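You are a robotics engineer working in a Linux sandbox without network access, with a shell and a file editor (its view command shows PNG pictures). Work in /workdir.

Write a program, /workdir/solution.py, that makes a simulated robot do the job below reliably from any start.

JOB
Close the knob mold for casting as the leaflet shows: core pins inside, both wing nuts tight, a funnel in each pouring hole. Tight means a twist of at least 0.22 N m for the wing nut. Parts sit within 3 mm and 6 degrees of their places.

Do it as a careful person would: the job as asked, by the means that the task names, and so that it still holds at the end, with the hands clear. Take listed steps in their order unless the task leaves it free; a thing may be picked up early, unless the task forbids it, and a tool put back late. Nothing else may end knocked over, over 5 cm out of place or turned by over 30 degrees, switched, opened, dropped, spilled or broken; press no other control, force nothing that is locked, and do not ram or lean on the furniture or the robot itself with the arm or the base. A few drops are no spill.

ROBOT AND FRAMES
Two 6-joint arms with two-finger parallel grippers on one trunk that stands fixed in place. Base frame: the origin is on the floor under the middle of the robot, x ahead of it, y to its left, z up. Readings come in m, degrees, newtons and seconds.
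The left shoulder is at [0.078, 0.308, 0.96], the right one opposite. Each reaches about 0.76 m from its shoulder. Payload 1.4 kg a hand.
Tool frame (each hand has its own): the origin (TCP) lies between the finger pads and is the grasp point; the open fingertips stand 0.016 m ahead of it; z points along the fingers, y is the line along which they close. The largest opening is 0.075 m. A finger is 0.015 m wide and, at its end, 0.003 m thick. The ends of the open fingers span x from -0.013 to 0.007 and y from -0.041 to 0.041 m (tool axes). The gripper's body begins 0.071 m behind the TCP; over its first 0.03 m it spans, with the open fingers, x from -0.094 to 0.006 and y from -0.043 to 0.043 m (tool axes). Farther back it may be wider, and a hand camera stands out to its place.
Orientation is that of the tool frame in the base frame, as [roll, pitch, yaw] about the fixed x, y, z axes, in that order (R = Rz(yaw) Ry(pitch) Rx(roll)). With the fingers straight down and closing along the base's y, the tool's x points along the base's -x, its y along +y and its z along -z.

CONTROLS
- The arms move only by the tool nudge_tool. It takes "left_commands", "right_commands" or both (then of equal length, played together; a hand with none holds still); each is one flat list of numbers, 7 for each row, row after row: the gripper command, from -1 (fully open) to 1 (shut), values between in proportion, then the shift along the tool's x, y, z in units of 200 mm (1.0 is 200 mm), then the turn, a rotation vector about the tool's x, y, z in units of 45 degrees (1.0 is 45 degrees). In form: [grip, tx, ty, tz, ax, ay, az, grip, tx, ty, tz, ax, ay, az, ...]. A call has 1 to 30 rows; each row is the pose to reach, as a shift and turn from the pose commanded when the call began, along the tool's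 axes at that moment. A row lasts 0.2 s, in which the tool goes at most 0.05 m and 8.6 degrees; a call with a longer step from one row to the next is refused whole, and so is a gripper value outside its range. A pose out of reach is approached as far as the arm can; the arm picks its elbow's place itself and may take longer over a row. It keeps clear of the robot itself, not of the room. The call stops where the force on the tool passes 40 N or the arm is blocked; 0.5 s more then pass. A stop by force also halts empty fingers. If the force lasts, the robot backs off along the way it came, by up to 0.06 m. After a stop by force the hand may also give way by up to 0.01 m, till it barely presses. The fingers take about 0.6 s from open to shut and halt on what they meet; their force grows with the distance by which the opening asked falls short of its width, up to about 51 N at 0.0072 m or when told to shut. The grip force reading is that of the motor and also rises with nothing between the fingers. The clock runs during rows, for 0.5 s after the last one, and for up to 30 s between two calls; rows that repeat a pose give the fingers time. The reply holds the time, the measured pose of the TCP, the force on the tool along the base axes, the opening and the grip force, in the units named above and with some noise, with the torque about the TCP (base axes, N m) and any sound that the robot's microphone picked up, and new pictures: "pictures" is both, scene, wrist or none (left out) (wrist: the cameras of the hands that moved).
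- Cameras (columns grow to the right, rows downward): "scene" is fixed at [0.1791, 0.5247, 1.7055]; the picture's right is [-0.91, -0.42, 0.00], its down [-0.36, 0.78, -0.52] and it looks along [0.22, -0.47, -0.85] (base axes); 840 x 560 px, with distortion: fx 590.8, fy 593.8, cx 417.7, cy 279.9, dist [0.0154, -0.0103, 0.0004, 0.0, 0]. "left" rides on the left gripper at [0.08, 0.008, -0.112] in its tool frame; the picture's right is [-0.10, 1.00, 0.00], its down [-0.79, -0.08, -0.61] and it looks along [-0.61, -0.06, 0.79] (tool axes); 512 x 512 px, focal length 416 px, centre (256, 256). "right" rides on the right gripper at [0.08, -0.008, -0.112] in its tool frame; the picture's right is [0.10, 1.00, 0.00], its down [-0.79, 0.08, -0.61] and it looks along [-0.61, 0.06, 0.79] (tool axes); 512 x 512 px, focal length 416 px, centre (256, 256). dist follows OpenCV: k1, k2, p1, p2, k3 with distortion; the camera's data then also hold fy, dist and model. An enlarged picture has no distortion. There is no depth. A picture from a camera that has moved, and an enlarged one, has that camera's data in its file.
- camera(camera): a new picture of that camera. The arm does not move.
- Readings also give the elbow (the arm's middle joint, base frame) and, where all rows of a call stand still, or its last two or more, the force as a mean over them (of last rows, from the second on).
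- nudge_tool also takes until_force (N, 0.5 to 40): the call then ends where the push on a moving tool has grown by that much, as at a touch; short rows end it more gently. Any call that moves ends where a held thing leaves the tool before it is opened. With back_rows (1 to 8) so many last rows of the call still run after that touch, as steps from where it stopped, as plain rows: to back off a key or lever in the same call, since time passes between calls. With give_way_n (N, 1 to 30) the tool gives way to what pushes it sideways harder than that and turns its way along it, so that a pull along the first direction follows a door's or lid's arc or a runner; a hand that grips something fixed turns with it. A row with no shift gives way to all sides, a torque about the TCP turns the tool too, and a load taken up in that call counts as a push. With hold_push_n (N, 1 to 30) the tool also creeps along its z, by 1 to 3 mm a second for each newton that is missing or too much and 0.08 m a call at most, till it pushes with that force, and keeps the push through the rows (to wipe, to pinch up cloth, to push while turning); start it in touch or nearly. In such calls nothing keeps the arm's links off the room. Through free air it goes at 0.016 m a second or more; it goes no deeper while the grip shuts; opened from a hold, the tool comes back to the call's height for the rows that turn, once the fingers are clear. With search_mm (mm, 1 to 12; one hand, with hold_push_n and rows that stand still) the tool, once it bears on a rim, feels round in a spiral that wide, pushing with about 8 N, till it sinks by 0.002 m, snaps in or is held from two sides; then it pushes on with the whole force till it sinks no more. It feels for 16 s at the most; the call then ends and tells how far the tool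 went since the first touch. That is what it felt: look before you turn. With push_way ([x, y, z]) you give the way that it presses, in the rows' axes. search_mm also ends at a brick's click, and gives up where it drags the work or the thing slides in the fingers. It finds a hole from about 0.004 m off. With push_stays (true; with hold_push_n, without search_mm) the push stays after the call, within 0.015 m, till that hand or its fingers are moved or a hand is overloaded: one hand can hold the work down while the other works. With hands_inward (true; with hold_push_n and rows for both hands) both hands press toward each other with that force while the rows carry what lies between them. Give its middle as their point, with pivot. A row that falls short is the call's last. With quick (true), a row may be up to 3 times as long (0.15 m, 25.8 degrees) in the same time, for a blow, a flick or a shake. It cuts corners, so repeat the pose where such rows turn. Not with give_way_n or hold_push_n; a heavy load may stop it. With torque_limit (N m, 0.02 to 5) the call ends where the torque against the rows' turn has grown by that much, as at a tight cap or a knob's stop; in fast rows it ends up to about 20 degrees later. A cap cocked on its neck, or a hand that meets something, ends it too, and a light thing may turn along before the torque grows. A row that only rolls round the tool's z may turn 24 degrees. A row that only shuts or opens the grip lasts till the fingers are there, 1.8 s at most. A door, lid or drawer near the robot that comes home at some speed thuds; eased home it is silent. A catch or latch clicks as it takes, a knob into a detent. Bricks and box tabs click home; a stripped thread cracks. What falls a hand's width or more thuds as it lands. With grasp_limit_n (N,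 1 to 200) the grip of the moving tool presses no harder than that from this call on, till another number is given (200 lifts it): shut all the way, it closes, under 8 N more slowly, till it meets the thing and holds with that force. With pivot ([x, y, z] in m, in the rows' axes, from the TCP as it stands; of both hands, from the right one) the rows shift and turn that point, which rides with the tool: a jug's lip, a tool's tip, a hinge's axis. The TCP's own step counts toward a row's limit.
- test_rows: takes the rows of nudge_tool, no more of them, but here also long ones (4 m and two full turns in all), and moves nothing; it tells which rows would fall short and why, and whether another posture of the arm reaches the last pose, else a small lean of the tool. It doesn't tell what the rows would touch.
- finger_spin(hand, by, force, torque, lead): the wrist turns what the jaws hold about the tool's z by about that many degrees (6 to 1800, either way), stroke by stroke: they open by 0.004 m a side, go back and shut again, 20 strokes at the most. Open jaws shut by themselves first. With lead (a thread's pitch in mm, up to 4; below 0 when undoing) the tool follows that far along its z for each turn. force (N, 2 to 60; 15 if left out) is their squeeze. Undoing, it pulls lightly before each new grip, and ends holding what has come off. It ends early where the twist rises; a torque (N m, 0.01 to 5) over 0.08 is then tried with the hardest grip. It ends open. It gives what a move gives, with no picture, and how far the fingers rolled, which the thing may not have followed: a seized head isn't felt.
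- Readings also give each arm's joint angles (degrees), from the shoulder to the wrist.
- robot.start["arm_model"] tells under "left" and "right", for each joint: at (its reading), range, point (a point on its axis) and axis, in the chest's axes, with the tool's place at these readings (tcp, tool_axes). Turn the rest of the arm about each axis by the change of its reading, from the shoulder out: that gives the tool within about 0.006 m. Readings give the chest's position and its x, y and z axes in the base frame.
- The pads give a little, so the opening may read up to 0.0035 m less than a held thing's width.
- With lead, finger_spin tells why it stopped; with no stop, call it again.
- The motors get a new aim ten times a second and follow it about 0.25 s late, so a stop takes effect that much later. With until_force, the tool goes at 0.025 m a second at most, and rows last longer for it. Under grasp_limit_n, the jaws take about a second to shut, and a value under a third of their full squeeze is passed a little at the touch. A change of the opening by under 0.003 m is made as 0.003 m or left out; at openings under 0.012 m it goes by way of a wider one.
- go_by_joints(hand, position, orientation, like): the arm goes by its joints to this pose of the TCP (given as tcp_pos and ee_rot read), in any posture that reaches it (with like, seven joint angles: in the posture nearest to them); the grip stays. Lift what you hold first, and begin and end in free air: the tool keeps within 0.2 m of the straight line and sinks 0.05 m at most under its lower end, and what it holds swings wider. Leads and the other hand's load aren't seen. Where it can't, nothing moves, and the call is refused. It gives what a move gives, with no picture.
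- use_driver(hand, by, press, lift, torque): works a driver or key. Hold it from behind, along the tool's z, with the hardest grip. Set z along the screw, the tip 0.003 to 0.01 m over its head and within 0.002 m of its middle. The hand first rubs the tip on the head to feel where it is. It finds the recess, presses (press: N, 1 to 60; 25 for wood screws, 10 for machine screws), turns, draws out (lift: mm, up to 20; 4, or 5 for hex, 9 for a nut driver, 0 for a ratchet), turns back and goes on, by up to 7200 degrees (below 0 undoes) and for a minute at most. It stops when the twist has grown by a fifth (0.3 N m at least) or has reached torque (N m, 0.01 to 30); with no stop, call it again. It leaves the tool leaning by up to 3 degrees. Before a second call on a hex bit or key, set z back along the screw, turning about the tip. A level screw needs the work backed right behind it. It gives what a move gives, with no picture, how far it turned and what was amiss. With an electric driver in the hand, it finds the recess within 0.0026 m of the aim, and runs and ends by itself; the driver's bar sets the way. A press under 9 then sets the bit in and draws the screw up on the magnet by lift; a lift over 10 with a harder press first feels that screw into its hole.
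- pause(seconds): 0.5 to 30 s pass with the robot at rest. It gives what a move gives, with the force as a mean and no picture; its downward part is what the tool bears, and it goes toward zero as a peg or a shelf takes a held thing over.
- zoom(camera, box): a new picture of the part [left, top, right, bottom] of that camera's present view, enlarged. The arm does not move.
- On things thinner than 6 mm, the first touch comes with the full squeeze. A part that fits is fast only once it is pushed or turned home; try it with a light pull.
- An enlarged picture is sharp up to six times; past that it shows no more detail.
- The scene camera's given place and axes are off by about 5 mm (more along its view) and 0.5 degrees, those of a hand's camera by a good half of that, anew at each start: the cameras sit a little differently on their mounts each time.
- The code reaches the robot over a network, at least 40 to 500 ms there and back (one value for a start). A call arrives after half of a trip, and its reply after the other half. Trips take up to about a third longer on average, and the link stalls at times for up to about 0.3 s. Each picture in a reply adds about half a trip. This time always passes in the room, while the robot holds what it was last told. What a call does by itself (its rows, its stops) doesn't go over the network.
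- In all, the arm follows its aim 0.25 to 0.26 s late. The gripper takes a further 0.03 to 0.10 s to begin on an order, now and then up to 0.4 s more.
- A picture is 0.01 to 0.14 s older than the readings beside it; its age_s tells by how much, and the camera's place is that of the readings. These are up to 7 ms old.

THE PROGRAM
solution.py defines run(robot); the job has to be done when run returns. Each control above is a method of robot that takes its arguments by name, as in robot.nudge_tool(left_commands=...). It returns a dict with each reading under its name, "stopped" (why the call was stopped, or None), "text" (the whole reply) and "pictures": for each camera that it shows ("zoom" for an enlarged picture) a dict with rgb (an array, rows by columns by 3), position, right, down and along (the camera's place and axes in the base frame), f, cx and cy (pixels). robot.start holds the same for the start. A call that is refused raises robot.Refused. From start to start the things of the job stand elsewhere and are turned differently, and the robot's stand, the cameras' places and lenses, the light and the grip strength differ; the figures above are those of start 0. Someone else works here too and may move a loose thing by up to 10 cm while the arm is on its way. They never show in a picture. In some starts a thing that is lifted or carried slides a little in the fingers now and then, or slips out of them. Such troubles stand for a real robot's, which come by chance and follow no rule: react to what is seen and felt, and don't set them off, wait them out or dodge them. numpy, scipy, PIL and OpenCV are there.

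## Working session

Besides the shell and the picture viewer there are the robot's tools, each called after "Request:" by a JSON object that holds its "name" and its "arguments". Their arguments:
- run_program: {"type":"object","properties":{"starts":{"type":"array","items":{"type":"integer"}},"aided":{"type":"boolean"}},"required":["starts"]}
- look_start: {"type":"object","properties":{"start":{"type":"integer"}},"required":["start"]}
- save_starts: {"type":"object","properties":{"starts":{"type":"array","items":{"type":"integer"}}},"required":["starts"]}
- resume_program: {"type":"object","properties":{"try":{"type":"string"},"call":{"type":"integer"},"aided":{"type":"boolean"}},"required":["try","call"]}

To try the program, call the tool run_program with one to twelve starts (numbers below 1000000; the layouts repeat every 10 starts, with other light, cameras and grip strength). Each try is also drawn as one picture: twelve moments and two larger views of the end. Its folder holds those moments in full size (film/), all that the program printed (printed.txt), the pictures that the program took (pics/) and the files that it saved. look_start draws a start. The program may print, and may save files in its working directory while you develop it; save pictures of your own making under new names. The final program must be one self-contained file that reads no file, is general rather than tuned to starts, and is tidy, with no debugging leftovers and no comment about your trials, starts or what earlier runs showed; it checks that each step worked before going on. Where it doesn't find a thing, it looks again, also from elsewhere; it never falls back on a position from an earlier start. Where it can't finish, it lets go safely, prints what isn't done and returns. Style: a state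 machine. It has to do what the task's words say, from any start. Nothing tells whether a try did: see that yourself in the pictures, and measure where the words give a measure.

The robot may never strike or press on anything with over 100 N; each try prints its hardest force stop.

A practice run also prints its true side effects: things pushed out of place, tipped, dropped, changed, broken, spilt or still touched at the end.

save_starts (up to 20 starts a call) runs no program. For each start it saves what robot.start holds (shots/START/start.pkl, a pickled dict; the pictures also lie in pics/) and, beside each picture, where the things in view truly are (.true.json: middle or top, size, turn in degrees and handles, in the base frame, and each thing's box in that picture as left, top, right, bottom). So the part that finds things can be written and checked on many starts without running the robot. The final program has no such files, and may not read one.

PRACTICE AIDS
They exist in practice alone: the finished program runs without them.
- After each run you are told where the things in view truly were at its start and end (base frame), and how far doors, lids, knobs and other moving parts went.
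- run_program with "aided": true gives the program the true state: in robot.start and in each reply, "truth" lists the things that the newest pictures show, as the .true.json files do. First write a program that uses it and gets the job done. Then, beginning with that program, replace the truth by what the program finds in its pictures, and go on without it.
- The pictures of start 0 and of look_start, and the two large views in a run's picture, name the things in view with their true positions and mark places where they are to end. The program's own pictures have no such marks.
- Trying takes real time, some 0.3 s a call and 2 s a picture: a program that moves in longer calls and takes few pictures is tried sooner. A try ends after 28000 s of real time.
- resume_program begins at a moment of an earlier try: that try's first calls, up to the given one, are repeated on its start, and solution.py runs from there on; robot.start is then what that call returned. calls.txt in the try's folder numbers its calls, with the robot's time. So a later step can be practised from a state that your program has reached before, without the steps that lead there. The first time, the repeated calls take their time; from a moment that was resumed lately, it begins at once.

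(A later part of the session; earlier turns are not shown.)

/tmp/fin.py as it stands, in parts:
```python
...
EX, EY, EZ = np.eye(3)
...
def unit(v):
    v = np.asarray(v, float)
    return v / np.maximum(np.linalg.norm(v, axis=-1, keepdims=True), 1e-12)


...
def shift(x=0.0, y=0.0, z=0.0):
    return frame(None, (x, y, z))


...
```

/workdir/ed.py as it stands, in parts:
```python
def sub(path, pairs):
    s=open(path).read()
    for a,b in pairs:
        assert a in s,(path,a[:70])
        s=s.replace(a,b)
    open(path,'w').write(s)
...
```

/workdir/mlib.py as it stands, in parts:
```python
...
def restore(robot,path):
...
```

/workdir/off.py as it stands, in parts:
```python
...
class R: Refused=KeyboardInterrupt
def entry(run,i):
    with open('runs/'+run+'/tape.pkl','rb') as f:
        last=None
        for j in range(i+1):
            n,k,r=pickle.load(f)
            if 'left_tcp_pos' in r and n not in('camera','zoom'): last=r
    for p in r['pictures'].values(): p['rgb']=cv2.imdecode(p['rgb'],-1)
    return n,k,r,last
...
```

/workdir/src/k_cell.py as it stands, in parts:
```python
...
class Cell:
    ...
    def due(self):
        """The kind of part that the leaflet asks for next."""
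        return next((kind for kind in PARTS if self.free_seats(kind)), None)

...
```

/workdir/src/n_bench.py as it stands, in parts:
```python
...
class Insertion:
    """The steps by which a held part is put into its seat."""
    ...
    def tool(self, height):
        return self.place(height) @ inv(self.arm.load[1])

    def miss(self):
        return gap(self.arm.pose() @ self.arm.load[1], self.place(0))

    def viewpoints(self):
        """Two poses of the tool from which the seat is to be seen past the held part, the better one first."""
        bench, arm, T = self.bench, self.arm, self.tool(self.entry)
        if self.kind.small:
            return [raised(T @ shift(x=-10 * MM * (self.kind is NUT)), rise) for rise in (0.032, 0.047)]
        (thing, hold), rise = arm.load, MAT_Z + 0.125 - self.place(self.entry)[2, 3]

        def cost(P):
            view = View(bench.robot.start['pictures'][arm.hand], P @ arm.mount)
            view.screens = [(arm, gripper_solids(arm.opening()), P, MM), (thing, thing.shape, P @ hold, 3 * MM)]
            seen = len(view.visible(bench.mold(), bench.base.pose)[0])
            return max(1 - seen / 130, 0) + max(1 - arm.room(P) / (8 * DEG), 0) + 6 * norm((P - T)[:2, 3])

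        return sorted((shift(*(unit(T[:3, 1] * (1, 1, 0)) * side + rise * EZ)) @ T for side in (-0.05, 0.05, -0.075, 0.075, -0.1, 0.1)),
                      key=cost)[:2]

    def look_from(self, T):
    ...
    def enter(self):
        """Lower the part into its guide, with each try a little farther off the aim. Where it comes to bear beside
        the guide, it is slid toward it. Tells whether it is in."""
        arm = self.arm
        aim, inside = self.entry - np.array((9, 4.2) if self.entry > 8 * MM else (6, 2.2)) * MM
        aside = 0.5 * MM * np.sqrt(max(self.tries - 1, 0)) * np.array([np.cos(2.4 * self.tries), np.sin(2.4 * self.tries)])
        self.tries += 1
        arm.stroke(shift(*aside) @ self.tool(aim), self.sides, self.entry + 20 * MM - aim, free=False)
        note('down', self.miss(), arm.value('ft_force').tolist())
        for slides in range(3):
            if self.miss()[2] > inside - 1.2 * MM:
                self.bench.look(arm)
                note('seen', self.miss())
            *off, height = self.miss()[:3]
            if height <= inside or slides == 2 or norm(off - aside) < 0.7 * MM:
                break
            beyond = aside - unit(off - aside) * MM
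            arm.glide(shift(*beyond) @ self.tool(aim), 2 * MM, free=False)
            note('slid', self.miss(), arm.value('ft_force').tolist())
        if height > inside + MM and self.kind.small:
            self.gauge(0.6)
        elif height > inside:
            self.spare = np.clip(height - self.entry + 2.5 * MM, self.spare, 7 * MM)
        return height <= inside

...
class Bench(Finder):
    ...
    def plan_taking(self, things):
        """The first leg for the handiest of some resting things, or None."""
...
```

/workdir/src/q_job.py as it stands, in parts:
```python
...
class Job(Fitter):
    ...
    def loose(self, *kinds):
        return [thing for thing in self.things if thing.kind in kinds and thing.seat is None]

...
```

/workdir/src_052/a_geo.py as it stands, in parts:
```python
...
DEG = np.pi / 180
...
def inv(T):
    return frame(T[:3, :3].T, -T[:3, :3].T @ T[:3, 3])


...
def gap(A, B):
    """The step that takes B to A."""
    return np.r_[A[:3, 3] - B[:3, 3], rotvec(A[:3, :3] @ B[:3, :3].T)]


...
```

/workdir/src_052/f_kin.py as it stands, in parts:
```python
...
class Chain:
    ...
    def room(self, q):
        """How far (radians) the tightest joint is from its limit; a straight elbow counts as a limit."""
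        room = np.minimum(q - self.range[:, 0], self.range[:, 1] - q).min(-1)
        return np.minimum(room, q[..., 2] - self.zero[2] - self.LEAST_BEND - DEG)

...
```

```bash
cd /workdir; cat src/k_cell.py src/p_nuts.py; cat mk.sh; cat devkit.py
```

```text
# ---------------------------------------------------------------- the two arms at the table

class Cell:
    """Both arms and all that is known to stand on the table; moves the arms clear of it."""

    def __init__(self, robot):
        self.robot = robot
        self.arms = [Arm(robot, hand) for hand in ('left', 'right')]
        self.base, self.board, self.leaflet = (Thing(kind, shift(0.38, 0.1, MAT_Z)) for kind in (BASE, BOARD, LEAFLET))
        self.things = [self.base, self.board, self.leaflet]
        self.place_board(self.board.pose, known=False)
        self.sightings = []
        self.working = set(self.arms)       # the arms that are not parked

    def relief(self, *without, more=()):
        held = [arm.load[0] for arm in self.arms if arm.load]
        return Relief([t for t in (*self.things, *more) if t not in without and t not in held], self.board.pose)

    def missing(self):
        """The kinds of which a part is still to be found."""
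        return [kind for kind in PARTS if sum(thing.kind is kind for thing in self.things) < len(kind.seats)]

    def screen(self, view, *without):
        """Note in a view which things may hide others."""
        view.screens = [screen for screen in view.screens if not isinstance(screen[0], Thing)] \
            + [(t, t.shape, t.pose, 0.7 * MM) for t in self.things if t not in (self.board, self.leaflet, *without)]
        return view

    # -- moving

    def route(self, arm, T, relief):
        """Joint angles that lead to a pose: up, across and down, no higher than need be."""
        points = gripper_points(round(arm.opening(), 3))[::2]
        if arm.load:
            thing, hold = arm.load
            points = np.vstack([points, apply(hold, thing.kind.corners), apply(hold, thing.kind.shape.edges[::3, :3])])
        start = arm.pose()
        low, high = arm.chain.limits
        best = None
        for lift in np.arange(0, 0.3, 0.025):
            level = min(start[2, 3], T[2, 3]) + lift
            a, b = (raised(P, max(0.0, level - P[2, 3])) for P in (start, T))
            up, down = np.clip(arm.line(start, a), low, high), np.clip(arm.line(T, b), low, high)
            count = int(np.abs(down[-1] - up[-1]).max() / (3 * DEG)) + 2
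            bulge = np.sin(np.linspace(0, np.pi, count))[:, None].clip(0) ** 0.6 * (0, 1, -1.3, 0.3, 0, 0)
            for stretch in np.arange(0, 41, 10) * DEG:
                across = np.clip(np.linspace(up[-1], down[-1], count) + stretch * bulge, low, high)
                poses = arm.pose(across)
                clear = arm.chain.clearance(across, poses)
                if clear.min() >= min(0.1, clear[0], clear[-1]):
                    break
            least = relief.gaps(poses, points)[:, 2].min()
            if best is None or least > best[0]:
                best = least, [*up[:-1], *across[::2], *down[::-1], arm.joints(T)]
            if least > (30 if arm.load and not arm.load[0].kind.small else 18) * MM:
                break
        return best[1]

    def move(self, arm, T, relief):
        if self.missing():
            relief.floor(MAT_Z + 0.05)
        for _ in range(3):
            stopped = arm.play(arm.lead(self.route(arm, T, relief)))
            if not stopped or norm(gap(arm.pose(), T)[:3]) < 8 * MM:
                return
            arm.glide(raised(arm.pose(), 0.03))
            if stopped != 'out of reach':
                break
        raise Setback('the arm was stopped on its way')

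    def travel(self, arm, T, relief=None):
        """Take an arm to a pose, with the other one out of the way."""
        for other in self.working - {arm}:
            self.park(other)
        self.working.add(arm)
        self.move(arm, T, relief or self.relief())

    def park(self, arm):
        self.move(arm, arm.berth, self.relief())
        self.working.discard(arm)

    # -- looking

    def outlooks(self, arm, target, distances, relief, pixel=(0, -0.2)):
        """Poses of the tool from which its camera has a point in view."""
        way = arm.mount[:3, :3] @ unit((*pixel, 1))
        poses = np.array([shift(*target) @ tool_turn(yaw, pitch, roll) @ shift(*-(arm.mount[:3, 3] + distance * way))
                          for yaw in range(-180, 180, 20) for pitch in range(-30, 31, 15) for roll in (-25, 0, 25)
                          for distance in distances])
        poses = poses[arm.room(poses) > 8 * DEG]
        points = gripper_points(0.075)[::2]
        return poses[relief.gaps(poses, points)[:, 2] > 30 * MM]

    def sight_base(self, view, starts, radius):
        """The base's pose as one picture has it, or None."""
        fits = []
        for _ in range(2):
            fits += [fit_pose([view], BASE.shape, T, spread(15, 4), 6 * MM)
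                     for _, T in search_pose(view, BASE.shape, starts, radius, level=False, keep=4)]
            fit = max(fits, key=lambda f: f.support * min(f.count, 350), default=None)
            note('sight', fit and (round(fit.support, 2), fit.count))
            if fit is None or fit.support > 0.85:
                break
            starts, radius = [fit.pose @ turn(EZ, angle * DEG) for angle in range(-6, 7, 2)], 0.02
        return fit.pose if fit and fit.support > 0.72 and fit.count > 200 else None

    def place_board(self, T, known=True):
        """Note where the board lies; till it is measured, the leaflet is taken to lean right behind it.
        The arms park beside the board, or straight ahead as long as its place is a guess."""
        self.board.pose = frame(rot(EZ * wrap(heading(T[:3, 0]), np.pi)), (*T[:2, 3], MAT_Z))
        self.leaflet.pose = self.board.pose @ shift(0.18, 0, TABLE_Z - MAT_Z)
        for arm, other in zip(self.arms, self.arms[::-1]):
            foot = arm.chain.foot
            out = unit((0.19, np.clip(T[1, 3] + 0.54 * arm.side - foot[1], -0.15, 0.15) * known, 0))
            arm.berth = shift(*(foot[:2] + 0.23 * out[:2]), 0.97) @ tool_turn(heading(out) / DEG)
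            other.fence = arm.berth[1, 3] - 0.19 * arm.side

    def find_base(self, x, y):
        """Look for the base around a spot of the table."""
        relief = self.relief()
        relief.floor(0.88)
        arm = self.overlook(np.array([x, y, MAT_Z]), relief, 0.37)
        if arm is None:
            return False
        view = arm.picture()
        starts = [shift(x + dx, y + dy, MAT_Z) @ turn(EZ, yaw * DEG)
                  for dx, dy in product(np.arange(-0.14, 0.15, 0.07), repeat=2) for yaw in range(0, 180, 8)]
        T = self.sight_base(view, starts, 0.045)
        if T is None:
            return False
        self.sightings = [(arm, arm.read(), inv(view.pose) @ T)]
        self.base.pose, _ = calibrate(self.arms, self.sightings, frame(levelled(T)[:3, :3], (*T[:2, 3], MAT_Z)))
        self.place_board(self.base.pose @ turn(EZ, np.pi / 2))
        self.working = set(self.arms)
        return True

    def learn(self, arm):
        """Learn where an arm and its camera truly are from pictures of the base."""
        relief = self.relief()
        relief.floor(0.86)
        poses = self.outlooks(arm, self.base.middle(), (0.26, 0.34), relief)
        joints = arm.joints(poses)
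        apart = np.full(len(poses), np.inf)
        views, mount, good = [], arm.mount, 0
        choice = np.abs(joints - np.median(joints, 0)).sum(1).argmin()
        while good < 7 and len(views) < good + 4:
            apart = np.minimum(apart, np.linalg.norm((joints - joints[choice]) * (2, 2, 1.5, 1, 1, 0.6), axis=1))
            self.travel(arm, poses[choice], relief)
            views.append(arm.picture())
            turns = [self.base.pose @ turn(EZ, angle * DEG) for angle in range(-8, 9, 2)]
            T = self.sight_base(views[-1], turns, 0.05 if good < 2 else 0.025)
            if T is not None:
                self.sightings.append((arm, arm.read(), inv(views[-1].pose) @ T))
                self.base.pose, misses = calibrate(self.arms, self.sightings, self.base.pose)
                good = sum(miss < 2 and by is arm for miss, (by, _, _) in zip(misses, self.sightings))
            choice = apart.argmax()
        for view in views:
            view.pose, view.screens = mount, []
        fit = max((fit_pose(views, finger_lines(arm.opening()), shift(*start), spread(3, 0.3), 5 * MM, None, np.eye(4))
                   for start in 4 * MM * np.vstack([np.eye(3), -np.eye(3)])), key=lambda f: f.support)
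        arm.mount = shift(*-fit.pose[:3, 3]) @ mount
        self.base.pose, _ = calibrate(self.arms, self.sightings, self.base.pose)
        note(arm.hand, 'mount', fit.support, gap(fit.pose, np.eye(4)), (arm.errors[:6] / DEG).round(1).tolist(), arm.errors[6:], _.round(1).tolist())
        return good >= 4

    def overlook(self, target, relief, distance=0.3, avoid=()):
        """Bring a camera over a point, as steeply as may be but not from the directions to avoid; returns its arm."""
        options = []
        for arm in self.arms:
            poses = self.outlooks(arm, target, (distance,), relief)
            rays = unit((poses @ arm.mount)[:, :3, 3] - target)
            cost = np.arccos(rays[:, 2]) + 0.3 * np.arccos(-poses[:, 2, 2]) + 0.15 * (arm not in self.working) \
                + 0.05 * np.abs(arm.joints(poses) - arm.read()).sum(1) + 2 * np.maximum(20 * DEG - arm.room(poses), 0)
            for eye in avoid:
                cost += 2 * np.maximum(35 * DEG - np.arccos(np.clip(rays @ unit(eye - target), -1, 1)), 0)
            if len(poses):
                options.append((cost.min(), arm, poses[cost.argmin()]))
        if not options:
            return None
        _, arm, T = min(options, key=lambda option: option[0])
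        with suppress(Setback):         # a picture from where the arm has got to will do
            self.travel(arm, T, relief)
        return arm

    def seated(self, *kinds):
        return [thing for thing in self.things if thing.seat is not None and thing.kind in kinds]

    def free_seats(self, kind):
        """The empty places for a kind of part, lined up with the parts that it has to fit."""
        under = {thing.kind: flat(thing.seat) for thing in self.seated(PINK, TEAL, PLATE)}
        first, second, share = {PIN: (PINK, PINK, 0), TEAL: (PINK, PINK, 0), PLATE: (BASE, TEAL, 0.4),
                                FUNNEL: (PLATE, TEAL, 0.3)}.get(kind, (BASE, BASE, 0))
        a, b = under.get(first, np.eye(4)), under.get(second, np.eye(4))
        return [moved(a, share * gap(b, a)) @ seat for seat in kind.seats
                if all(norm(gap(seat, thing.seat)[:2]) > 0.01 for thing in self.seated(kind))]

    def due(self):
        """The kind of part that the leaflet asks for next."""
        return next((kind for kind in PARTS if self.free_seats(kind)), None)

    def on_mold(self, point, margin=0.0):
        return (np.abs(apply(inv(self.base.pose), point)[:2]) < BASE.corners.max(0)[:2] + margin).all()

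    def mold(self):
        """The base and all that keeps still on it, as one shape."""
        shape = Shape().join(BASE.shape, np.eye(4))
        for thing in self.seated(PINK, PIN, TEAL, PLATE, FUNNEL):
            shape.join(thing.kind.shape, thing.seat)
        return shape

    def move_base(self, T):
        self.base.pose = T
        for thing in self.seated(*PARTS):
            thing.pose = T @ thing.seat

    def spot_mold(self, views, radius=0.0, doubt=5.0):
        """Measure where the mold stands."""
        shape, start = self.mold(), self.base.pose
        for view in views:
            self.screen(view, self.base, *self.seated(PINK, PIN, TEAL, PLATE, FUNNEL))
        prior = spread(doubt * np.array([1, 1, 0.6]), doubt * np.array([0.2, 0.2, 0.6]))
        starts = [start]
        if radius:
            turns = [start @ turn(EZ, angle * DEG) for angle in range(-6, 7, 2)]
            starts = [T for _, T in search_pose(views[0], shape, turns, radius, keep=2)]
        fit = best_of(fit_pose(views, shape, T, prior, min(3, 1 + doubt) * MM) for T in starts)
        note('mold', fit.support, fit.count, gap(fit.pose, start), when=fit.support < 0.75 or fit.count < 150 or norm(gap(fit.pose, start)[:3]) > 2.5 * MM)
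        seen = fit.support > np.interp(norm(gap(fit.pose, start)[:3]), (0.01, 0.03), (0.55, 0.72))
        if seen:
            self.move_base(fit.pose)
        for view in views:
            self.screen(view)
        return seen

    def find_mold(self):
        """Look for the mold from above, where it stood and round about; a new place takes a second look.
        Returns the arm that sees it."""
        shape, eyes, before = self.mold(), [], self.base.pose
        for _ in range(6):
            relief = self.relief()
            relief.floor(MAT_Z + 0.11)
            arm = self.overlook(self.base.middle(), relief, 0.3, eyes)
            if arm is None:
                break
            view = arm.picture()
            eyes.append(view.pose[:3, 3])
            if self.spot_mold([view], 0.02):
                return arm
            starts = [shift(x, y) @ before @ turn(EZ, yaw * DEG) for x, y in product((-0.07, 0, 0.07), repeat=2)
                      for yaw in range(-48, 49, 6)]
            self.screen(view, self.base, *self.seated(*PARTS))
            fit = best_of(fit_pose([view], shape, T, spread((15, 15, 3), (1, 1, 4)), 6 * MM)
                          for _, T in search_pose(view, shape, starts, 0.045, keep=4))
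            self.move_base(fit.pose if fit.support > 0.55 else before)
        raise Setback('the mold is not to be found')

    def spot_load(self, arm, view, fresh=False):
        """Measure how the thing in the fingers sits. Its distance is the least sure, so that is kept unless it slid."""
        thing, hold = arm.load
        tool = arm.pose()
        before = thing.pose = tool @ hold
        if thing.kind in (PINK, TEAL):
            thing.shape = thing.kind.shape.squeezed(min(arm.opening() / MM + 0.2, 53.3) / 56)
        prior = spread((3, 1.5, 3), (3, 5, 3), tool[:3, :3])
        fit = fit_pose([view], thing.shape, before, prior, 2 * MM, thing)
        for pitches, rolls in ((range(-8, 9, 4), [0]), (range(-60, 61, 6), range(-18, 19, 6))):
            if fit.support < 0.75 or fresh and len(rolls) == 1:
                poses = [tool @ turn(EY, a * DEG) @ turn(EX, b * DEG) @ hold for a in pitches for b in rolls]
                if not thing.kind.small:
                    skew = rotvec(aligning(hold[:3, 1], EY * np.sign(hold[1, 1])))
                    poses += [tool @ shift(z=7 * MM) @ turn(skew, share) @ shift(z=-7 * MM) @ hold
                              for share in np.linspace(0, 1, int(norm(skew) / (2.5 * DEG)) + 1)[1:]]
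                found = search_pose(view, thing.shape, poses, 8 * MM, thing, level=False, keep=3)
                other = best_of(fit_pose([view], thing.shape, T, prior, 3 * MM, thing) for _, T in found)
                if fresh and len(rolls) == 1 or other.support > fit.support + 0.07:
                    fit = best_of([fit, other])
        slid = np.linalg.norm(view.project(apply(fit.pose, thing.kind.corners))
                              - view.project(apply(before, thing.kind.corners)), axis=1).mean() / view.scale(thing.middle())
        note('load', fit.support, fit.count, slid / MM, (gap(fit.pose, before).reshape(2, 3) @ tool[:3, :3]).ravel(), when=slid > 0.5 * MM or fit.support < 0.75)
        if fit.support < 0.45:
            return False
        if fresh or slid > 0.5 * MM or not thing.kind.small:
            ray = unit(thing.middle() - view.pose[:3, 3])
            deeper = ray * np.dot(apply(fit.pose, thing.kind.middle) - thing.middle(), ray)
            thing.pose = shift(*(-0.5 * deeper * (thing.kind.small and slid < 2.5 * MM))) @ fit.pose
            arm.load = thing, inv(tool) @ thing.pose
        return True


# ---------------------------------------------------------------- turning the wing nuts

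class Fitter(Bench):
    """Turns a nut with both fingertips, a little apart, against its wings: half a turn to a stroke."""

    ROLLS = np.arange(105, -106, -15)
    FINE = 8            # steps of a slow stroke from one roll to the next
    STEP = 15 * DEG / FINE
    PITCH = 1.25 * MM
    LOWEST = PLATE.seats[0][2, 3] + PLATE_TOP * MM
    THREADED = NUT.seats[0][2, 3] - 3 * MM
    TWIST = 0.5         # N m; up to 0.2 of that is the friction of wrist and fingertips, and 0.22 counts as tight

    def __init__(self, robot):
        super().__init__(robot)
        self.spells = Counter()     # how often each nut has been given a run of strokes
        self.run_in = set()         # nuts that are down at the plate
        self.snug = set()           # nuts that have begun to resist

    def circuit(self, arm, nut, height):
        """Poses for a stroke with the fingertips at a height, leaning outward as far as the arm needs; None if it can't."""
        centre = apply(self.base.pose, (*nut.seat[:2, 3], height))
        out = unit((centre - arm.chain.foot) * (1, 1, 0))
        poses = np.array([[shift(*centre) @ turn(np.cross(out, EZ), lean * DEG) @ tool_turn(heading(out) / DEG + roll)
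                           @ shift(3 * MM, 0, -15 * MM) for lean in range(0, 37, 2)] for roll in self.ROLLS])
        room = np.minimum(arm.room(poses), arm.room(raised(poses, 0.02)) + 2 * DEG) / DEG
        cost = np.where(room > 4, np.maximum(9 - room, 0) + 1.2 * np.arange(poses.shape[1]), np.inf)
        return poses[np.arange(len(poses)), cost.argmin(1)] if np.isfinite(cost).any(1).all() else None

    def visit(self, nut):
        """Bring the better placed hand over a nut, and measure the nut's height and the way its wings point."""
        options = [(arm, self.circuit(arm, nut, nut.seat[2, 3] + 8 * MM)) for arm in self.arms]
        options = [(arm, poses) for arm, poses in options if poses is not None]
        if not options:
            raise Setback('a wing nut is out of reach')
        arm, poses = min(options, key=lambda option: norm(nut.pose[:2, 3] - option[0].chain.foot[:2])
                         - 0.05 * (option[0] in self.working))
        arm.grip = 1 - 2 * 0.026 / 0.075
        self.travel(arm, raised(poses[len(poses) // 2], 0.03))
        self.spot_nut(arm, nut)
        return arm

    def sight_nut(self, arm, nut):
        """A fit of a nut on its stud, in the base's frame, from where the hand is.

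        Its distance is judged both by its size and by where the line of sight meets the stud."""
        views = [arm.picture()]
        if not self.spot_mold(views, 0.02):
            return best_of([])
        views.append(arm.picture(nut.corners(14 * MM)))
        self.spot_mold(views, 0, 1)
        turns = [nut.pose @ turn(EZ, angle * DEG) for angle in range(0, 180, 8)]
        found = search_pose(views[1], NUT.shape, turns, 5 * MM, nut, keep=5, longest=0.045)
        fit = best_of(fit_pose(views[1:], NUT.shape, T, spread((1, 1, 1), (1, 1, 8)), 2.5 * MM, nut) for _, T in found)
        on_base = inv(self.base.pose) @ fit.pose
        ray = on_base[:3, 3] - apply(inv(self.base.pose), views[1].pose[:3, 3])
        deeper = np.dot(nut.seat[:2, 3] - on_base[:2, 3], ray[:2]) / (ray[:2] @ ray[:2] + 0.15 * ray @ ray)
        *across, height = on_base[:3, 3] + deeper * ray
        note('nut', fit.support, (on_base[:3, 3] / MM).round(1).tolist(), height / MM, (nut.seat[:3, 3] / MM).round(1).tolist(), heading(on_base[:3, 0]) / DEG)
        trace('nut', views[1], [(NUT.shape, fit.pose), (self.mold(), self.base.pose)])
        highest = self.LOWEST + 1.5 * MM if nut in self.run_in else NUT.seats[0][2, 3]
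        lowest = min(max(self.LOWEST, nut.seat[2, 3] - MM), highest)
        across = nut.seat[:2, 3] + np.clip(0.5 * (across - nut.seat[:2, 3]), -MM, MM)
        seat = frame(flat(on_base)[:3, :3], (*across, np.clip(height, lowest, highest)))
        return Fit(seat, fit.support, fit.count)

    def spot_nut(self, arm, nut):
        """Measure a nut on its stud; returns how far it has been screwed on since it was last seen, within half a turn."""
        fit = self.sight_nut(arm, nut)
        for other in (4, 10):
            poses = self.circuit(arm, nut, nut.seat[2, 3] + 8 * MM) if fit.support < 0.55 else None
            if poses is not None:
                self.travel(arm, raised(poses[other], 0.035))
                fit = best_of([fit, self.sight_nut(arm, nut)])
        if fit.support < 0.45:
            if self.doubted or nut.seat[2, 3] > self.THREADED:
                self.lose(nut)
            raise Setback('a wing nut is not to be seen on its stud')
        turned = wrap(heading(nut.seat[:3, 0]) - heading(fit.pose[:3, 0]), np.pi)
        nut.seat, nut.pose = fit.pose, self.base.pose @ fit.pose
        return turned

    @staticmethod
    def lag(T, nut):
        """How far the line of the fingers trails that of a nut's wings; they meet at about 55 degrees."""
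        return (heading(T[:3, 1]) - heading(nut.pose[:3, 0])) % np.pi

    def engage(self, arm, nut, height):
        """Set the fingertips down behind the wings. Returns the poses of this stroke."""
        poses = self.circuit(arm, nut, height)
        if poses is None:
            raise Setback('a wing nut is out of reach')
        poses = poses[next(i for i, T in enumerate(poses) if 70 * DEG < self.lag(T, nut) < 112 * DEG):]
        self.travel(arm, raised(poses[0], nut.seat[2, 3] + 0.03 - height))
        arm.reach(poses[0], 4 * MM, 2)
        if norm(gap(arm.pose(), poses[0])[:3]) > 7 * MM:
            note('engage', gap(arm.pose(), poses[0]))
            raise Setback('the fingers did not get round a wing nut')
        return poses

    def run_down(self, arm, nut, strokes):
        """Turn a free-running nut by so many strokes. Tells whether it has met resistance."""
        poses = self.engage(arm, nut, nut.seat[2, 3] + 8 * MM)
        for count in range(1, strokes + 1):
            stopped = arm.play(arm.lead(arm.joints(poses[1:])), free=False, quick=True, torque_limit=0.2)
            note('stroke', count, arm.value('wrist_torque').tolist(), stopped)
            nut.seat = raised(nut.seat, -self.PITCH / 2)
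            last, poses = poses[-1], self.circuit(arm, nut, nut.seat[2, 3] + 8 * MM)
            if stopped or count == strokes or poses is None:
                break
            back = [last @ turn(EZ, -15 * DEG), *raised(poses[-2::-2], 0.023), raised(poses[0], 0.023)]
            arm.play(arm.lead(arm.joints(np.array(back))), quick=True)
            arm.glide(poses[0], 12 * MM)
        self.disengage(arm)
        return bool(stopped)

    def tighten(self, arm, nut):
        """One slow stroke, pressed on from where the nut resists. Tells whether the nut came to withstand the twist,
        and how far the fingers have turned."""
        poses = self.engage(arm, nut, self.LOWEST + 8 * MM)
        path = np.array([moved(a, gap(b, a) * i / self.FINE) for a, b in zip(poses, poses[1:]) for i in range(self.FINE)])
        at, tight = len(path), False
        if nut in self.snug:
            at = int((self.lag(path[0], nut) - 66 * DEG) / self.STEP)
        elif arm.play(arm.lead(arm.joints(path[2::2])), free=False, torque_limit=0.15):
            at = max(np.linalg.norm(path[:, :3, 1] - arm.pose()[:3, 1], axis=1).argmin() - self.FINE, 0)
            note('resists', at, len(path), arm.value('wrist_torque')[2], gap(arm.pose(), path[at]))
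            self.snug.add(nut)
        if nut in self.snug:
            tight, steps = self.wring(arm, raised(path[at:], -5 * MM))
            at += steps
        self.disengage(arm)
        return tight, at * self.STEP

    def wring(self, arm, path):
        """Follow a path in small steps with the fingertips bearing on the plate: that closes the mold and keeps it from
        sliding. Ends where the fingers stray. Tells whether the twist was reached, and how many poses were passed."""
        arm.glide(path[0], free=False)
        if arm.pose()[2, 3] > path[0, 2, 3] + 12 * MM:      # a finger has ridden up on a wing
            note('RIDDEN')
            return False, 0
        arm.set_opening(0.021)
        at, outset = 0, None
        while at < len(path):
            stopped = arm.bear(path[at], [18] if at else [3, 9, 18])
            twist, spread_by = arm.value('wrist_torque')[2], arm.value('finger_force')
            off = apply(arm.pose(), (0, 0, 0.015)) - apply(path[at], (0, 0, 0.015))
            outset = off if outset is None else outset
            tally('%.2f/%.0f/%.0f/%.0f' % (twist, spread_by, arm.value('ft_force')[2], norm(off - outset) / MM))
            if 'force' in (stopped or '') or spread_by > 32 or norm(off - outset) > 12 * MM:
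                break
            if twist > self.TWIST + 0.1 or twist > self.TWIST and spread_by > 9:
                return True, at
            at += 3 if twist < 0.22 and spread_by < 4 and at > 18 else 2 if twist < 0.33 else 1
        return False, at

    @staticmethod
    def disengage(arm):
        """Take the fingers off the wings and lift them clear."""
        eased = arm.pose() @ turn(EZ, -18 * DEG)
        for _ in range(3):
            arm.play(arm.lead(arm.joints(np.array([eased, raised(eased, 0.015), raised(eased, 0.035)]))), free=False)
            if arm.pose()[2, 3] > eased[2, 3] + 0.022:
                return
        raise Setback('the fingers do not come off a wing nut')
#!/bin/bash
cd /workdir && cat src/[a-y]_*.py devkit.py mlib.py "$@" > solution.py && python3 -c "import solution"


# ---- development only
import pickle
from PIL import Image
np.set_printoptions(precision=2, suppress=True, linewidth=200)
_T = {'n': 0, 'robot': None, 'calls': 0, 'clock': 0}
def _f(w):
    if isinstance(w, np.ndarray) and w.shape == (6,) and np.abs(w).max() < 3.2 and np.abs(w[:3]).max() < 0.12: return str(np.r_[w[:3] / MM, w[3:] / DEG].round(1))
    if isinstance(w, (float, np.floating)): return '%.3g' % w
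    return str(w)
def blame(e):
    import traceback
    return '' if isinstance(e, Setback) else 'BUG ' + ' | '.join(traceback.format_exception(e)[-3:])
def note(*words, when=True):
    if not when: return
    with open('log.txt', 'a') as f: f.write('[%d %.0fs] ' % (_T['calls'], _T['clock']) + ' '.join(' '.join(_f(w) for w in words).split()).replace('[ ', '[') + '\n')
def trace(tag, view, items):
    img = view.rgb.copy()
    for k, (shape, T) in enumerate(items):
        keep = view.screens; view.screens = [s for s in keep if not isinstance(s[0], Thing)]
        W = apply(T, view.visible(shape, T)[0]); view.screens = keep
        for u, v in view.project(W): cv2.circle(img, (int(u * 16), int(v * 16)), 13, [(255, 0, 0), (0, 255, 0), (255, 255, 0), (0, 0, 255), (255, 0, 255), (0, 255, 255)][k % 6], -1, cv2.LINE_AA, 4)
    _T['n'] += 1
    Image.fromarray(img).save('t%04d_%03d_%s.jpg' % (_T['calls'], _T['n'], tag), quality=88)
class Spy:
    def __init__(s, robot): s.r = robot; s.start = robot.start; s.Refused = robot.Refused; s.truth = robot.start.get('truth'); _T['robot'] = s; record('start', {}, robot.start)
    def __getattr__(s, name):
        def call(**k):
            r = getattr(s.r, name)(**k); _T['calls'] += 1; _T['clock'] = r.get('clock', _T['clock']); s.last = r
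            if r.get('truth'): s.truth = r['truth']
            record(name, k, r)
            extra = [l for l in r['text'].split('\n') if not any(l.startswith(p) for p in ('clock', 'left_', 'right_', 'chest', 'head pan', 'left joints', 'right joints', 'stops so far'))] if name not in ('camera', 'zoom') else []
            if r.get('stopped') or extra: note('   <%s>' % name, {a: b for a, b in k.items() if 'commands' not in a}, ' / '.join(extra)[:300])
            return r
        return call
KN = {'pink mold half': PINK, 'teal mold half': TEAL, 'clamp plate': PLATE, 'core pin': PIN, 'small funnel': FUNNEL, 'wing nut': NUT, 'clamp base': BASE}
def thing_of(e):
    k = KN[e['name']]; T = turn(EZ, e['yaw'] * DEG) @ turn(EX, e['tilt'] * DEG); T[:3, 3] = np.array(e['centre']) - T[:3, :3] @ k.middle; return Thing(k, T)
def from_truth(cell, L):
    b = [e for e in L if 'base' in e['name']][0]['centre']
    cell.board = Thing(BOARD, shift(b[0] + 0.01, b[1], MAT_Z))
    cell.things = [thing_of(e) for e in L if e['name'] in KN] + [cell.board, Thing(LEAFLET, shift(b[0] + 0.22, b[1], TABLE_Z))]
    cell.base = [t for t in cell.things if t.kind is BASE][0]; cell.base.pose[2, 3] = MAT_Z
def truth_of(name):
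    return [(np.array(e['centre']) / MM).round(1).tolist() + [e.get('yaw'), e.get('tilt')] for e in _T['robot'].truth if name in e['name']]
def saved_layout():
    import os, re
    return pickle.load(open('/workdir/layouts.pkl', 'rb'))[int(re.search(r'start(\d+)', os.getcwd()).group(1)) % 10]
def record(name, k, r):
    if _T.get('replay'): return
    r = dict(r); r['pictures'] = {c: {**p, 'rgb': cv2.imencode('.png', np.ascontiguousarray(p['rgb']), [cv2.IMWRITE_PNG_COMPRESSION, 1])[1]} for c, p in (r.get('pictures') or {}).items()}
    with open('tape.pkl', 'ab') as f: pickle.dump((name, k, r), f)
_W = []
def tally(*w):
    if w: _W.extend(w); return
    out = ' '.join(_W); _W.clear(); return out
```

```bash
cd /workdir; python3 - <<'E'
from ed import *
sub('src/n_bench.py',[("""        return sorted((shift(*(unit(T[:3, 1] * (1, 1, 0)) * side + rise * EZ)) @ T for side in (-0.05, 0.05, -0.075, 0.075, -0.1, 0.1)),
                      key=cost)[:2]
""","""        aside = unit(T[:3, 1] * (1, 1, 0))
        return sorted((shift(*(aside * by + rise * EZ)) @ T for by in (-0.05, 0.05, -0.075, 0.075, -0.1, 0.1)), key=cost)[:2]
"""),("""            *off, height = self.miss()[:3]
""","""            off, height = self.miss()[:2], self.miss()[2]
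""")])
E
./mk.sh main.py; python3 final.py /tmp/fin.py; cat src/g_arm.py; ls runs/052_start122 | grep state; grep -n "plate" runs/052_start122/log.txt | head -30
```

```text
2615 lines


# ---------------------------------------------------------------- one arm

class Setback(Exception):
    """A step did not work out."""


class Arm:
    """An arm and its camera. Poses are true ones; joint angles are as the motors read them."""

    MOUNTS = {'left': ((-28.45, -31.38, 91.8), (80.3, 7.9, -111.6)),
              'right': ((-30.56, -27.78, 81.12), (80.3, -7.9, -111.0))}
    SWING = np.array([1.3, 2.0, 1.8, 1.8, 1.8, 1.8]) * DEG       # enough to take up a joint's friction and play
    FRICTION = np.array([0.22, 0.8, 0.52, 0.41, 0.41, 0.36]) * DEG       # how far a motor trails its aim
    STIFFNESS = np.array([80, 80, 80, 10, 10, 10])               # N m to the radian

    def __init__(self, robot, hand):
        self.robot, self.hand = robot, hand
        self.chain = Chain(robot.start, hand)
        self.reply = robot.start
        self.errors = np.zeros(12)      # joint offsets, shift of the foot, turn of the tool
        self.mount = frame(rot(np.array(self.MOUNTS[hand][0]) * DEG), np.array(self.MOUNTS[hand][1]) * MM)
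        self.given_mount = inv(self.reading()) @ camera_pose(robot.start['pictures'][hand])
        self.aim = self.read()          # the joints as last commanded
        self.aim_gain = np.full(6, 0.5)     # how readily that is corrected by where the motors come to stand
        self.friction = self.FRICTION
        self.grip = -1.0
        self.load = None                # the thing in the fingers, and its pose in the tool's frame
        self.side = np.sign(self.chain.foot[1])
        self.berth = self.fence = None  # the tool's pose when parked, and the y at which the other arm's room begins

    # -- readings

    def value(self, name):
        return np.array(self.reply[f'{self.hand}_{name}'], float)

    def reading(self):
        return frame(Rotation.from_euler('xyz', self.value('ee_rot'), degrees=True).as_matrix(), self.value('tcp_pos'))

    def read(self):
        return self.chain.solve(self.reading())

    def opening(self):
        return float(self.value('opening'))

    def pose(self, q=None):
        q, e = self.read() if q is None else q, self.errors
        return shift(*e[6:9]) @ self.chain.pose(q + e[:6]) @ frame(rot(e[9:]))

    def joints(self, T):
        e = self.errors
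        return self.chain.solve(shift(*-e[6:9]) @ T @ frame(rot(-e[9:])), Chain.LEAST_BEND + e[2]) - e[:6]

    def room(self, T, opening=0.05):
        """How far (radians) the arm is from a joint's limit, or from meeting the robot, at each pose."""
        q = self.joints(T)
        limits = np.minimum(self.chain.room(q), self.chain.room(q + self.errors[:6]))
        across = np.min([self.side * (T[..., 1, 3] - back * T[..., 1, 2] - self.fence) for back in (0, 0.17)], axis=0)
        gaps = np.min([self.chain.clearance(q, T) - 0.085, self.chain.headroom(q, opening), across], axis=0)
        return np.minimum(limits, gaps / 0.15)

    # -- pictures

    def snap(self, points):
        """A picture from the hand as the robot gives it, enlarged to the given points, if any."""
        if points is not None:
            pixels = np.clip(View(self.robot.start['pictures'][self.hand], self.pose() @ self.mount).project(points), 0, 511)
            side = float(np.clip(np.ptp(pixels, axis=0).max(), 96, 512))
            corner = np.clip((pixels.min(0) + pixels.max(0) - side) / 2, 0, 512 - side)
            if side < 440:
                return self.robot.zoom(camera=self.hand, box=[int(v) for v in (*corner, *(corner + side))])['pictures']['zoom']
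        return self.robot.camera(camera=self.hand)['pictures'][self.hand]

    def picture(self, points=None):
        """A view from the hand at rest; the hand itself is noted as being in the way."""
        for _ in range(3):
            picture = self.snap(points)
            since = gap(camera_pose(picture), self.reading() @ self.given_mount)
            if norm(since[:3]) < 3 * MM and norm(since[3:]) < 0.3 * DEG:
                break
            note('unrest', since)
            self.reply = self.robot.pause(seconds=1.0)
        view = View(picture, self.pose() @ self.mount)
        view.screens.append((self, gripper_solids(self.opening()), self.pose(), 1.0 * MM))
        return view

    # -- motion

    def follow(self, motor, aim):
        """Where the motors come to stand for an aim."""
        return np.clip(motor, aim - self.friction, aim + self.friction)

    def send(self, steps, **options):
        """One call, with a row for each step (a pose in the frame of the tool as last commanded)."""
        rows = [(self.grip, *(step[:3, 3] / 0.2), *(rotvec(step[:3, :3]) / (45 * DEG))) for step in steps]
        self.reply = self.robot.nudge_tool(**{f'{self.hand}_commands': np.ravel(rows).tolist()}, **options)
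        if self.load and 'left the tool' in (self.reply['stopped'] or ''):
            self.lost_track()
            raise Setback(f'the {self.load[0].kind.name} slipped out of the fingers')
        return self.reply['stopped']

    def play(self, aims, free=True, **options):
        """Run through aims for the joints, one to a row. Returns why the run was stopped, if it was."""
        rows, last = [], self.aim
        pace = 3 if options.get('quick') else 1
        for q in aims:
            way = gap(self.chain.pose(q), self.chain.pose(last)) / pace
            angle = max(norm(way[3:]), np.abs(q - last).max() / pace)
            count = int(max(1, np.ceil(norm(way[:3]) / 0.045), np.ceil(angle / (8 * DEG))))
            rows += [last + (q - last) * (i + 1) / count for i in range(count)]
            last = q
        motor, side = self.read(), np.zeros(6)
        for first in range(0, len(rows), 30):
            back = inv(self.chain.pose(self.aim))
            stopped = self.send([back @ self.chain.pose(q) for q in rows[first:first + 30]], **options)
            if stopped or 'out of reach' in self.reply['text']:
                self.lost_track()
                return stopped or 'out of reach'
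            for self.aim in rows[first:first + 30]:
                before, motor = motor, self.follow(motor, self.aim)
                side = np.where(motor != before, np.sign(motor - before), side)
        if free:
            self.adapt(side, np.abs(side) * (motor - self.read()))
        return None

    def adapt(self, side, miss):
        """Correct aim and friction by how far the motors, having come from these sides, stand from where they should."""
        steady = self.aim_gain < 0.3
        if (steady & (np.abs(miss) > 2 * DEG)).any():       # that is believed only if it comes again
            self.aim_gain[:] = 0.6
            return
        self.aim = self.aim - self.aim_gain * miss
        change = 0.12 * side * np.clip(miss, -0.5 * DEG, 0.5 * DEG) * steady
        self.friction = np.clip(self.friction + change, 0.6 * self.FRICTION, 1.35 * self.FRICTION)
        self.aim_gain = np.where(side != 0, np.maximum(0.55 * self.aim_gain, 0.2), self.aim_gain)

    def lost_track(self):
        self.aim = self.read()
        self.aim_gain = np.full(6, 0.9)

    def lead(self, path):
        """The aims that take the joints along a path, in spite of their friction."""
        motor, aim, aims = self.read(), self.aim, []
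        for q in path:
            aim = np.where(np.abs(q - motor) > 0.04 * DEG, q + np.sign(q - motor) * self.friction, aim)
            motor = self.follow(motor, aim)
            aims.append(aim)
        return aims

    def sides(self, T):
        """The way that each joint turns on the way down to a pose; idle ones turn so as to undo each other."""
        q = self.joints(T)
        down, jacobian = q - self.joints(raised(T, 0.02)), self.chain.jacobian(q)
        sides = np.where(down < 0, -1.0, 1.0)
        sides[[0, 4, 5]] = 1, -np.sign(jacobian[:3, 0] @ jacobian[:3, 4]), 1
        return sides

    def stroke(self, T, sides, height=20 * MM, **options):
        """Swing up and come down to a pose, with each joint coming from its side: this repeats closely."""
        q, over = self.joints(T), self.joints(raised(T, height))
        path = [over - sides * self.SWING] * 2 + [over - sides * self.SWING / 2, over, (over + q) / 2, q]
        rise = self.lead([over, over]) if self.pose()[2, 3] < T[2, 3] + height / 2 else []
        return self.play(rise + [p + sides * self.friction for p in path], **options)

    def bear(self, T, forces):
        """Go to a pose and push down there with some forces in turn."""
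        q = self.joints(T)
        return self.play(self.lead([q])[0] - np.outer(forces, self.chain.jacobian(q)[2] / self.STIFFNESS), free=False)

    def line(self, a, b, step=25 * MM):
        """Joint angles along the straight line between two poses, without the first."""
        way = gap(b, a)
        count = int(max(1, np.ceil(norm(way[:3]) / step), np.ceil(norm(way[3:]) / (5 * DEG))))
        return list(self.joints(np.array([moved(a, way * (i + 1) / count) for i in range(count)])))

    def glide(self, T, step=25 * MM, **options):
        return self.play(self.lead(self.line(self.pose(), T, step)), **options)

    def reach(self, T, within=1.0 * MM, tries=3):
        """Glide to a pose in free air, and again while it is missed."""
        for _ in range(tries):
            if self.glide(T, 12 * MM):
                return False
            if norm(gap(self.pose(), T)[:3]) < within:
                return True
        return False

    def set_opening(self, opening, **options):
        self.grip = float(np.clip(1 - 2 * opening / 0.075, -1, 1))
        return self.play([self.aim], free=False, **options)


def calibrate(arms, sightings, landmark):
    """Fit the arms' errors and a level landmark's place to sightings (arm, joints, pose in the camera's frame).

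    Returns the landmark's pose and how badly each sighting fits."""
    doubt = np.r_[np.tile(np.r_[np.full(6, 2 * DEG), 5 * MM, 5 * MM, 12 * MM, np.full(3, 0.7 * DEG)], len(arms)), 1, 1, 1]

    def misses(x):
        for arm, errors in zip(arms, x[:-3].reshape(-1, 12)):
            arm.errors = errors
        place = moved(landmark, np.r_[x[-3:-1], 0, 0, 0, x[-1]])
        return np.array([gap(arm.pose(q) @ arm.mount @ seen, place) for arm, q, seen in sightings]) \
            / np.repeat([1.5 * MM, 0.35 * DEG], 3)

    x = np.r_[np.concatenate([arm.errors for arm in arms]), 0, 0, 0]
    for tolerance in (1e4, 1e4, 4, 4, 4):
        miss = misses(x)
        slope = np.stack([(misses(x + 1e-5 * e) - miss) / 1e-5 for e in np.eye(len(x))], -1)
        weight = (1 + (miss ** 2).mean(1) / tolerance) ** -0.5
        A, b = (slope * weight[:, None, None]).reshape(-1, len(x)), (miss * weight[:, None]).ravel()
        x = x - np.linalg.solve(A.T @ A + np.diag(doubt ** -2.0), A.T @ b + x / doubt ** 2)
    return moved(landmark, np.r_[x[-3:-1], 0, 0, 0, x[-1]]), np.sqrt((misses(x) ** 2).mean(1))
state_c109.pkl
state_c1098.pkl
state_c1125.pkl
state_c1155.pkl
state_c1164.pkl
state_c1182.pkl
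state_c1211.pkl
state_c1219.pkl
state_c144.pkl
state_c174.pkl
state_c207.pkl
state_c216.pkl
state_c218.pkl
state_c239.pkl
state_c248.pkl
state_c258.pkl
state_c266.pkl
state_c275.pkl
state_c277.pkl
state_c286.pkl
state_c288.pkl
state_c291.pkl
state_c295.pkl
state_c311.pkl
state_c319.pkl
state_c321.pkl
state_c330.pkl
state_c332.pkl
state_c348.pkl
state_c377.pkl
state_c394.pkl
state_c406.pkl
state_c411.pkl
state_c416.pkl
state_c433.pkl
state_c472.pkl
state_c497.pkl
state_c513.pkl
state_c531.pkl
state_c695.pkl
state_c702.pkl
state_c80.pkl
state_c811.pkl
state_c837.pkl
state_c858.pkl
state_c877.pkl
state_c880.pkl
state_c883.pkl
state_start.pkl
29:[56 172s] block clamp plate 0.939 0.679
30:[56 172s] colour clamp plate 0.917
31:[56 172s] block clamp plate 0.972 0.744
32:[56 172s] colour clamp plate 1
164:[210 488s] push clamp plate right [635.0, -115.0, 762.0] [-17. 0.1 0. 0. 0. 0. ] 32
165:[211 488s] spot clamp plate 0.946 129 [0.2 -0.7 2.1 -0.4 -0.9 -0.3]
168:[218 499s] block clamp plate 0.956 0.799
169:[218 499s] colour clamp plate 1
172:[218 499s] plan clamp plate right 8.82 True w 0.05 lean put 36.7 part tilt 0.151
174:[220 505s] spot clamp plate 0.944 178 [1.3 -0.8 -1.2 -0.1 -0.5 -0.5]
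185:[239 535s] spot clamp plate 0.925 187 [2.3 -0.7 0.2 0. -0.4 -0.2]
194:[248 562s] plan clamp plate right 10.3 True w 0.05 lean put 36.5 part tilt 0.285
196:[252 580s] spot clamp plate 0.923 181 [-0.9 1.6 -1.6 -0. 0.3 0.2]
199:[257 588s] SETBACK TAKE the fingers did not get to the clamp plate
202:[258 590s] plan clamp plate right 12 True w 0.05 lean put 36.5 part tilt 0.285
204:[260 594s] spot clamp plate 0.923 183 [3.6 -1.2 0.7 -0. -0. -0.3]
207:[265 602s] SETBACK TAKE the fingers did not get to the clamp plate
211:[268 622s] push clamp plate right [630.0, -118.0, 764.0] [-0.4 -54. 0. 0. 0. 0. ] 32
212:[269 622s] spot clamp plate 0.954 215 [1.6 0.5 1.7 -0.4 0.8 -0.3]
215:[277 636s] block clamp plate 0.86 0.617
216:[277 636s] colour clamp plate 0.958
217:[277 636s] block clamp plate 0.985 0.713
218:[277 636s] colour clamp plate 0.917
222:[279 662s] push clamp plate right [635.0, -147.0, 761.0] [-17. 0.2 0. 0. 0. 0. ] 32
223:[280 662s] spot clamp plate 0.916 166 [-0.7 3.4 2.4 -0.4 -0. 0.1]
226:[288 674s] block clamp plate 0.679 0.688
227:[288 674s] block clamp plate 0.973 0.818
228:[288 674s] colour clamp plate 1
257:[312 762s] push clamp plate right [626.0, -144.0, 764.0] [-23. 0.4 0. 0. 0. 0. ] 32
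258:[313 762s] spot clamp plate 0.931 160 [1.1 -2. -0.9 -0.5 -0.3 -0.6]
```

```bash
cd /workdir; cat mlib.py; grep -n "INSERT\|plan clamp" runs/052_start122/log.txt | head -40; cat > /tmp/sm.py <<'E'
from off import *
import time
run='052_start122'
for state in (513,497,472):
    n,k,r,last=entry(run,state)
    rb=R(); rb.start=dict(last); 
    s0=entry(run,0)[2]
    rb.start['pictures']=s0['pictures']
    job=restore(rb,'runs/%s/state_c%d.pkl'%(run,state))
    kind=job.due(); print(state,kind.name)
    leg=job.plan_taking(job.loose(kind))
    if not leg or not leg.final: continue
    arm=leg.arm; arm.load=leg.thing,inv(leg.grasp.pose)
    ins=Insertion(job,leg); t=time.time()
    for T in ins.viewpoints(): print(gap(T,ins.tool(ins.entry))*np.r_[[1000]*3,[57]*3], arm.room(T)/DEG)
    print(time.time()-t)
    arm.load=None
E
PYTHONPATH=. python3 /tmp/sm.py
```

```text
def save(cell,tag):
    st={'arms':[{k:v for k,v in a.__dict__.items() if k in('errors','mount','aim','friction','aim_gain','grip')} for a in cell.arms],
        'load':[(cell.things.index(a.load[0]),a.load[1]) if a.load else None for a in cell.arms],'working':[a in cell.working for a in cell.arms],
        'things':[(t.kind.name,t.pose,t.seat) for t in cell.things],'calls':_T['calls'],'start':{k:v for k,v in cell.robot.start.items()} if not _T.get('saved') else None,
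        'job':{k:v for k,v in cell.__dict__.items() if k in('lost_at','tight','doubted','audited','setbacks','rounds')},'run_in':[cell.things.index(t) for t in cell.run_in if t in cell.things],
        'grasped':[(cell.arms.index(a),T) for a,T in cell.grasped]}
    if st['start']: pickle.dump(st['start'],open('state_start.pkl','wb')); _T['saved']=True
    st['start']=None; pickle.dump(st,open(f'state_{tag}.pkl','wb'))
def restore(robot,path):
    import os
    st=pickle.load(open(path,'rb')); now=robot.start; robot.start=st['start'] or pickle.load(open(os.path.dirname(path)+'/state_start.pkl','rb')); cell=Job(robot); cell.things=[]
    K={k.name:k for k in (PINK,TEAL,PLATE,PIN,FUNNEL,NUT,BASE,BOARD,LEAFLET)}
    for n,p,s in st['things']: t=Thing(K[n],p); t.seat=s; cell.things.append(t)
    cell.base=[t for t in cell.things if t.kind is BASE][0]; cell.board=[t for t in cell.things if t.kind is BOARD][0]
    cell.leaflet=[t for t in cell.things if t.kind is LEAFLET][0]; keep=cell.leaflet.pose; cell.place_board(cell.board.pose); cell.leaflet.pose=keep
    for a,d,l in zip(cell.arms,st['arms'],st['load']): a.__dict__.update(d); a.aim=a.aim-d.get('droop',0); a.reply=now; a.load=(cell.things[l[0]],l[1]) if l else None
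    cell.working={a for a,w in zip(cell.arms,st['working']) if w}; _T['calls']=st['calls']
    cell.__dict__.update(st.get('job',{})); cell.run_in={cell.things[i] for i in st.get('run_in',[])}; cell.grasped=[(cell.arms[i],T) for i,T in st.get('grasped',[])]
    return cell
80:[89 254s] >> INSERT
105:[118 314s] >> INSERT
126:[151 365s] >> INSERT
145:[184 420s] >> INSERT
172:[218 499s] plan clamp plate right 8.82 True w 0.05 lean put 36.7 part tilt 0.151
179:[228 515s] >> INSERT
182:[231 523s] SETBACK INSERT the mold is not where it was
194:[248 562s] plan clamp plate right 10.3 True w 0.05 lean put 36.5 part tilt 0.285
202:[258 590s] plan clamp plate right 12 True w 0.05 lean put 36.5 part tilt 0.285
275:[332 811s] plan clamp plate right 20.9 False w 0.05 lean put 35 part tilt 0
286:[348 843s] plan clamp plate left 2.91 True w 0.05 lean put 10.2 part tilt 0.285
293:[359 870s] >> INSERT
368:[441 1182s] >> INSERT
425:[543 1433s] >> INSERT
492:[687 1659s] SETBACK INSERT the wing nut does not go in
508:[712 1717s] >> INSERT
675:[1105 2534s] >> INSERT
693:[1134 2584s] >> INSERT
705:[1147 2613s] SETBACK INSERT the mold is not where it was
737:[1191 2717s] >> INSERTTraceback (most recent call last):
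  File "/tmp/sm.py", line 1, in <module>
    from off import *
  File "/workdir/off.py", line 3, in <module>
    import pickle,cv2,numpy as np
ModuleNotFoundError: No module named 'cv2'
```

```bash
cd /workdir; sed -i 's/(513,497,472)/(218,348,174,80)/' /tmp/sm.py; cp /tmp/sm.py ./sm_.py; python3 sm_.py; rm sm_.py
```

```text
218 clamp plate
  note plan clamp plate right 8.82 True w 0.05 lean put 36.7 part tilt 0.151
[-99.99   1.45  34.81   0.     0.     0.  ] 40.75901112880266
[-74.99   1.09  34.81   0.     0.     0.  ] 37.34976367998538
0.13231658935546875
348 clamp plate
  note plan clamp plate left 2.91 True w 0.05 lean put 10.2 part tilt 0.285
[-49.99   1.05  36.81   0.     0.     0.  ] 7.445886988068814
[-74.98   1.58  36.81   0.     0.     0.  ] 6.375558222823837
0.1292121410369873
174 teal mold half
  note plan teal mold half left 10.1 True w 0.056 lean put 37.1 part tilt 0.416
[-49.62  -6.16  79.08   0.     0.     0.  ] 31.768458854381098
[49.62  6.16 79.08  0.    0.    0.  ] 25.64429692453775
0.12305355072021484
80 pink mold half
  note plan pink mold half left 0.645 True w 0.056 lean put 20 part tilt 1.21e-06
[-74.99   1.28 105.8    0.     0.     0.  ] 24.77583487365719
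[-99.99   1.7  105.8    0.     0.     0.  ] 28.6443536217217
0.06663680076599121
```

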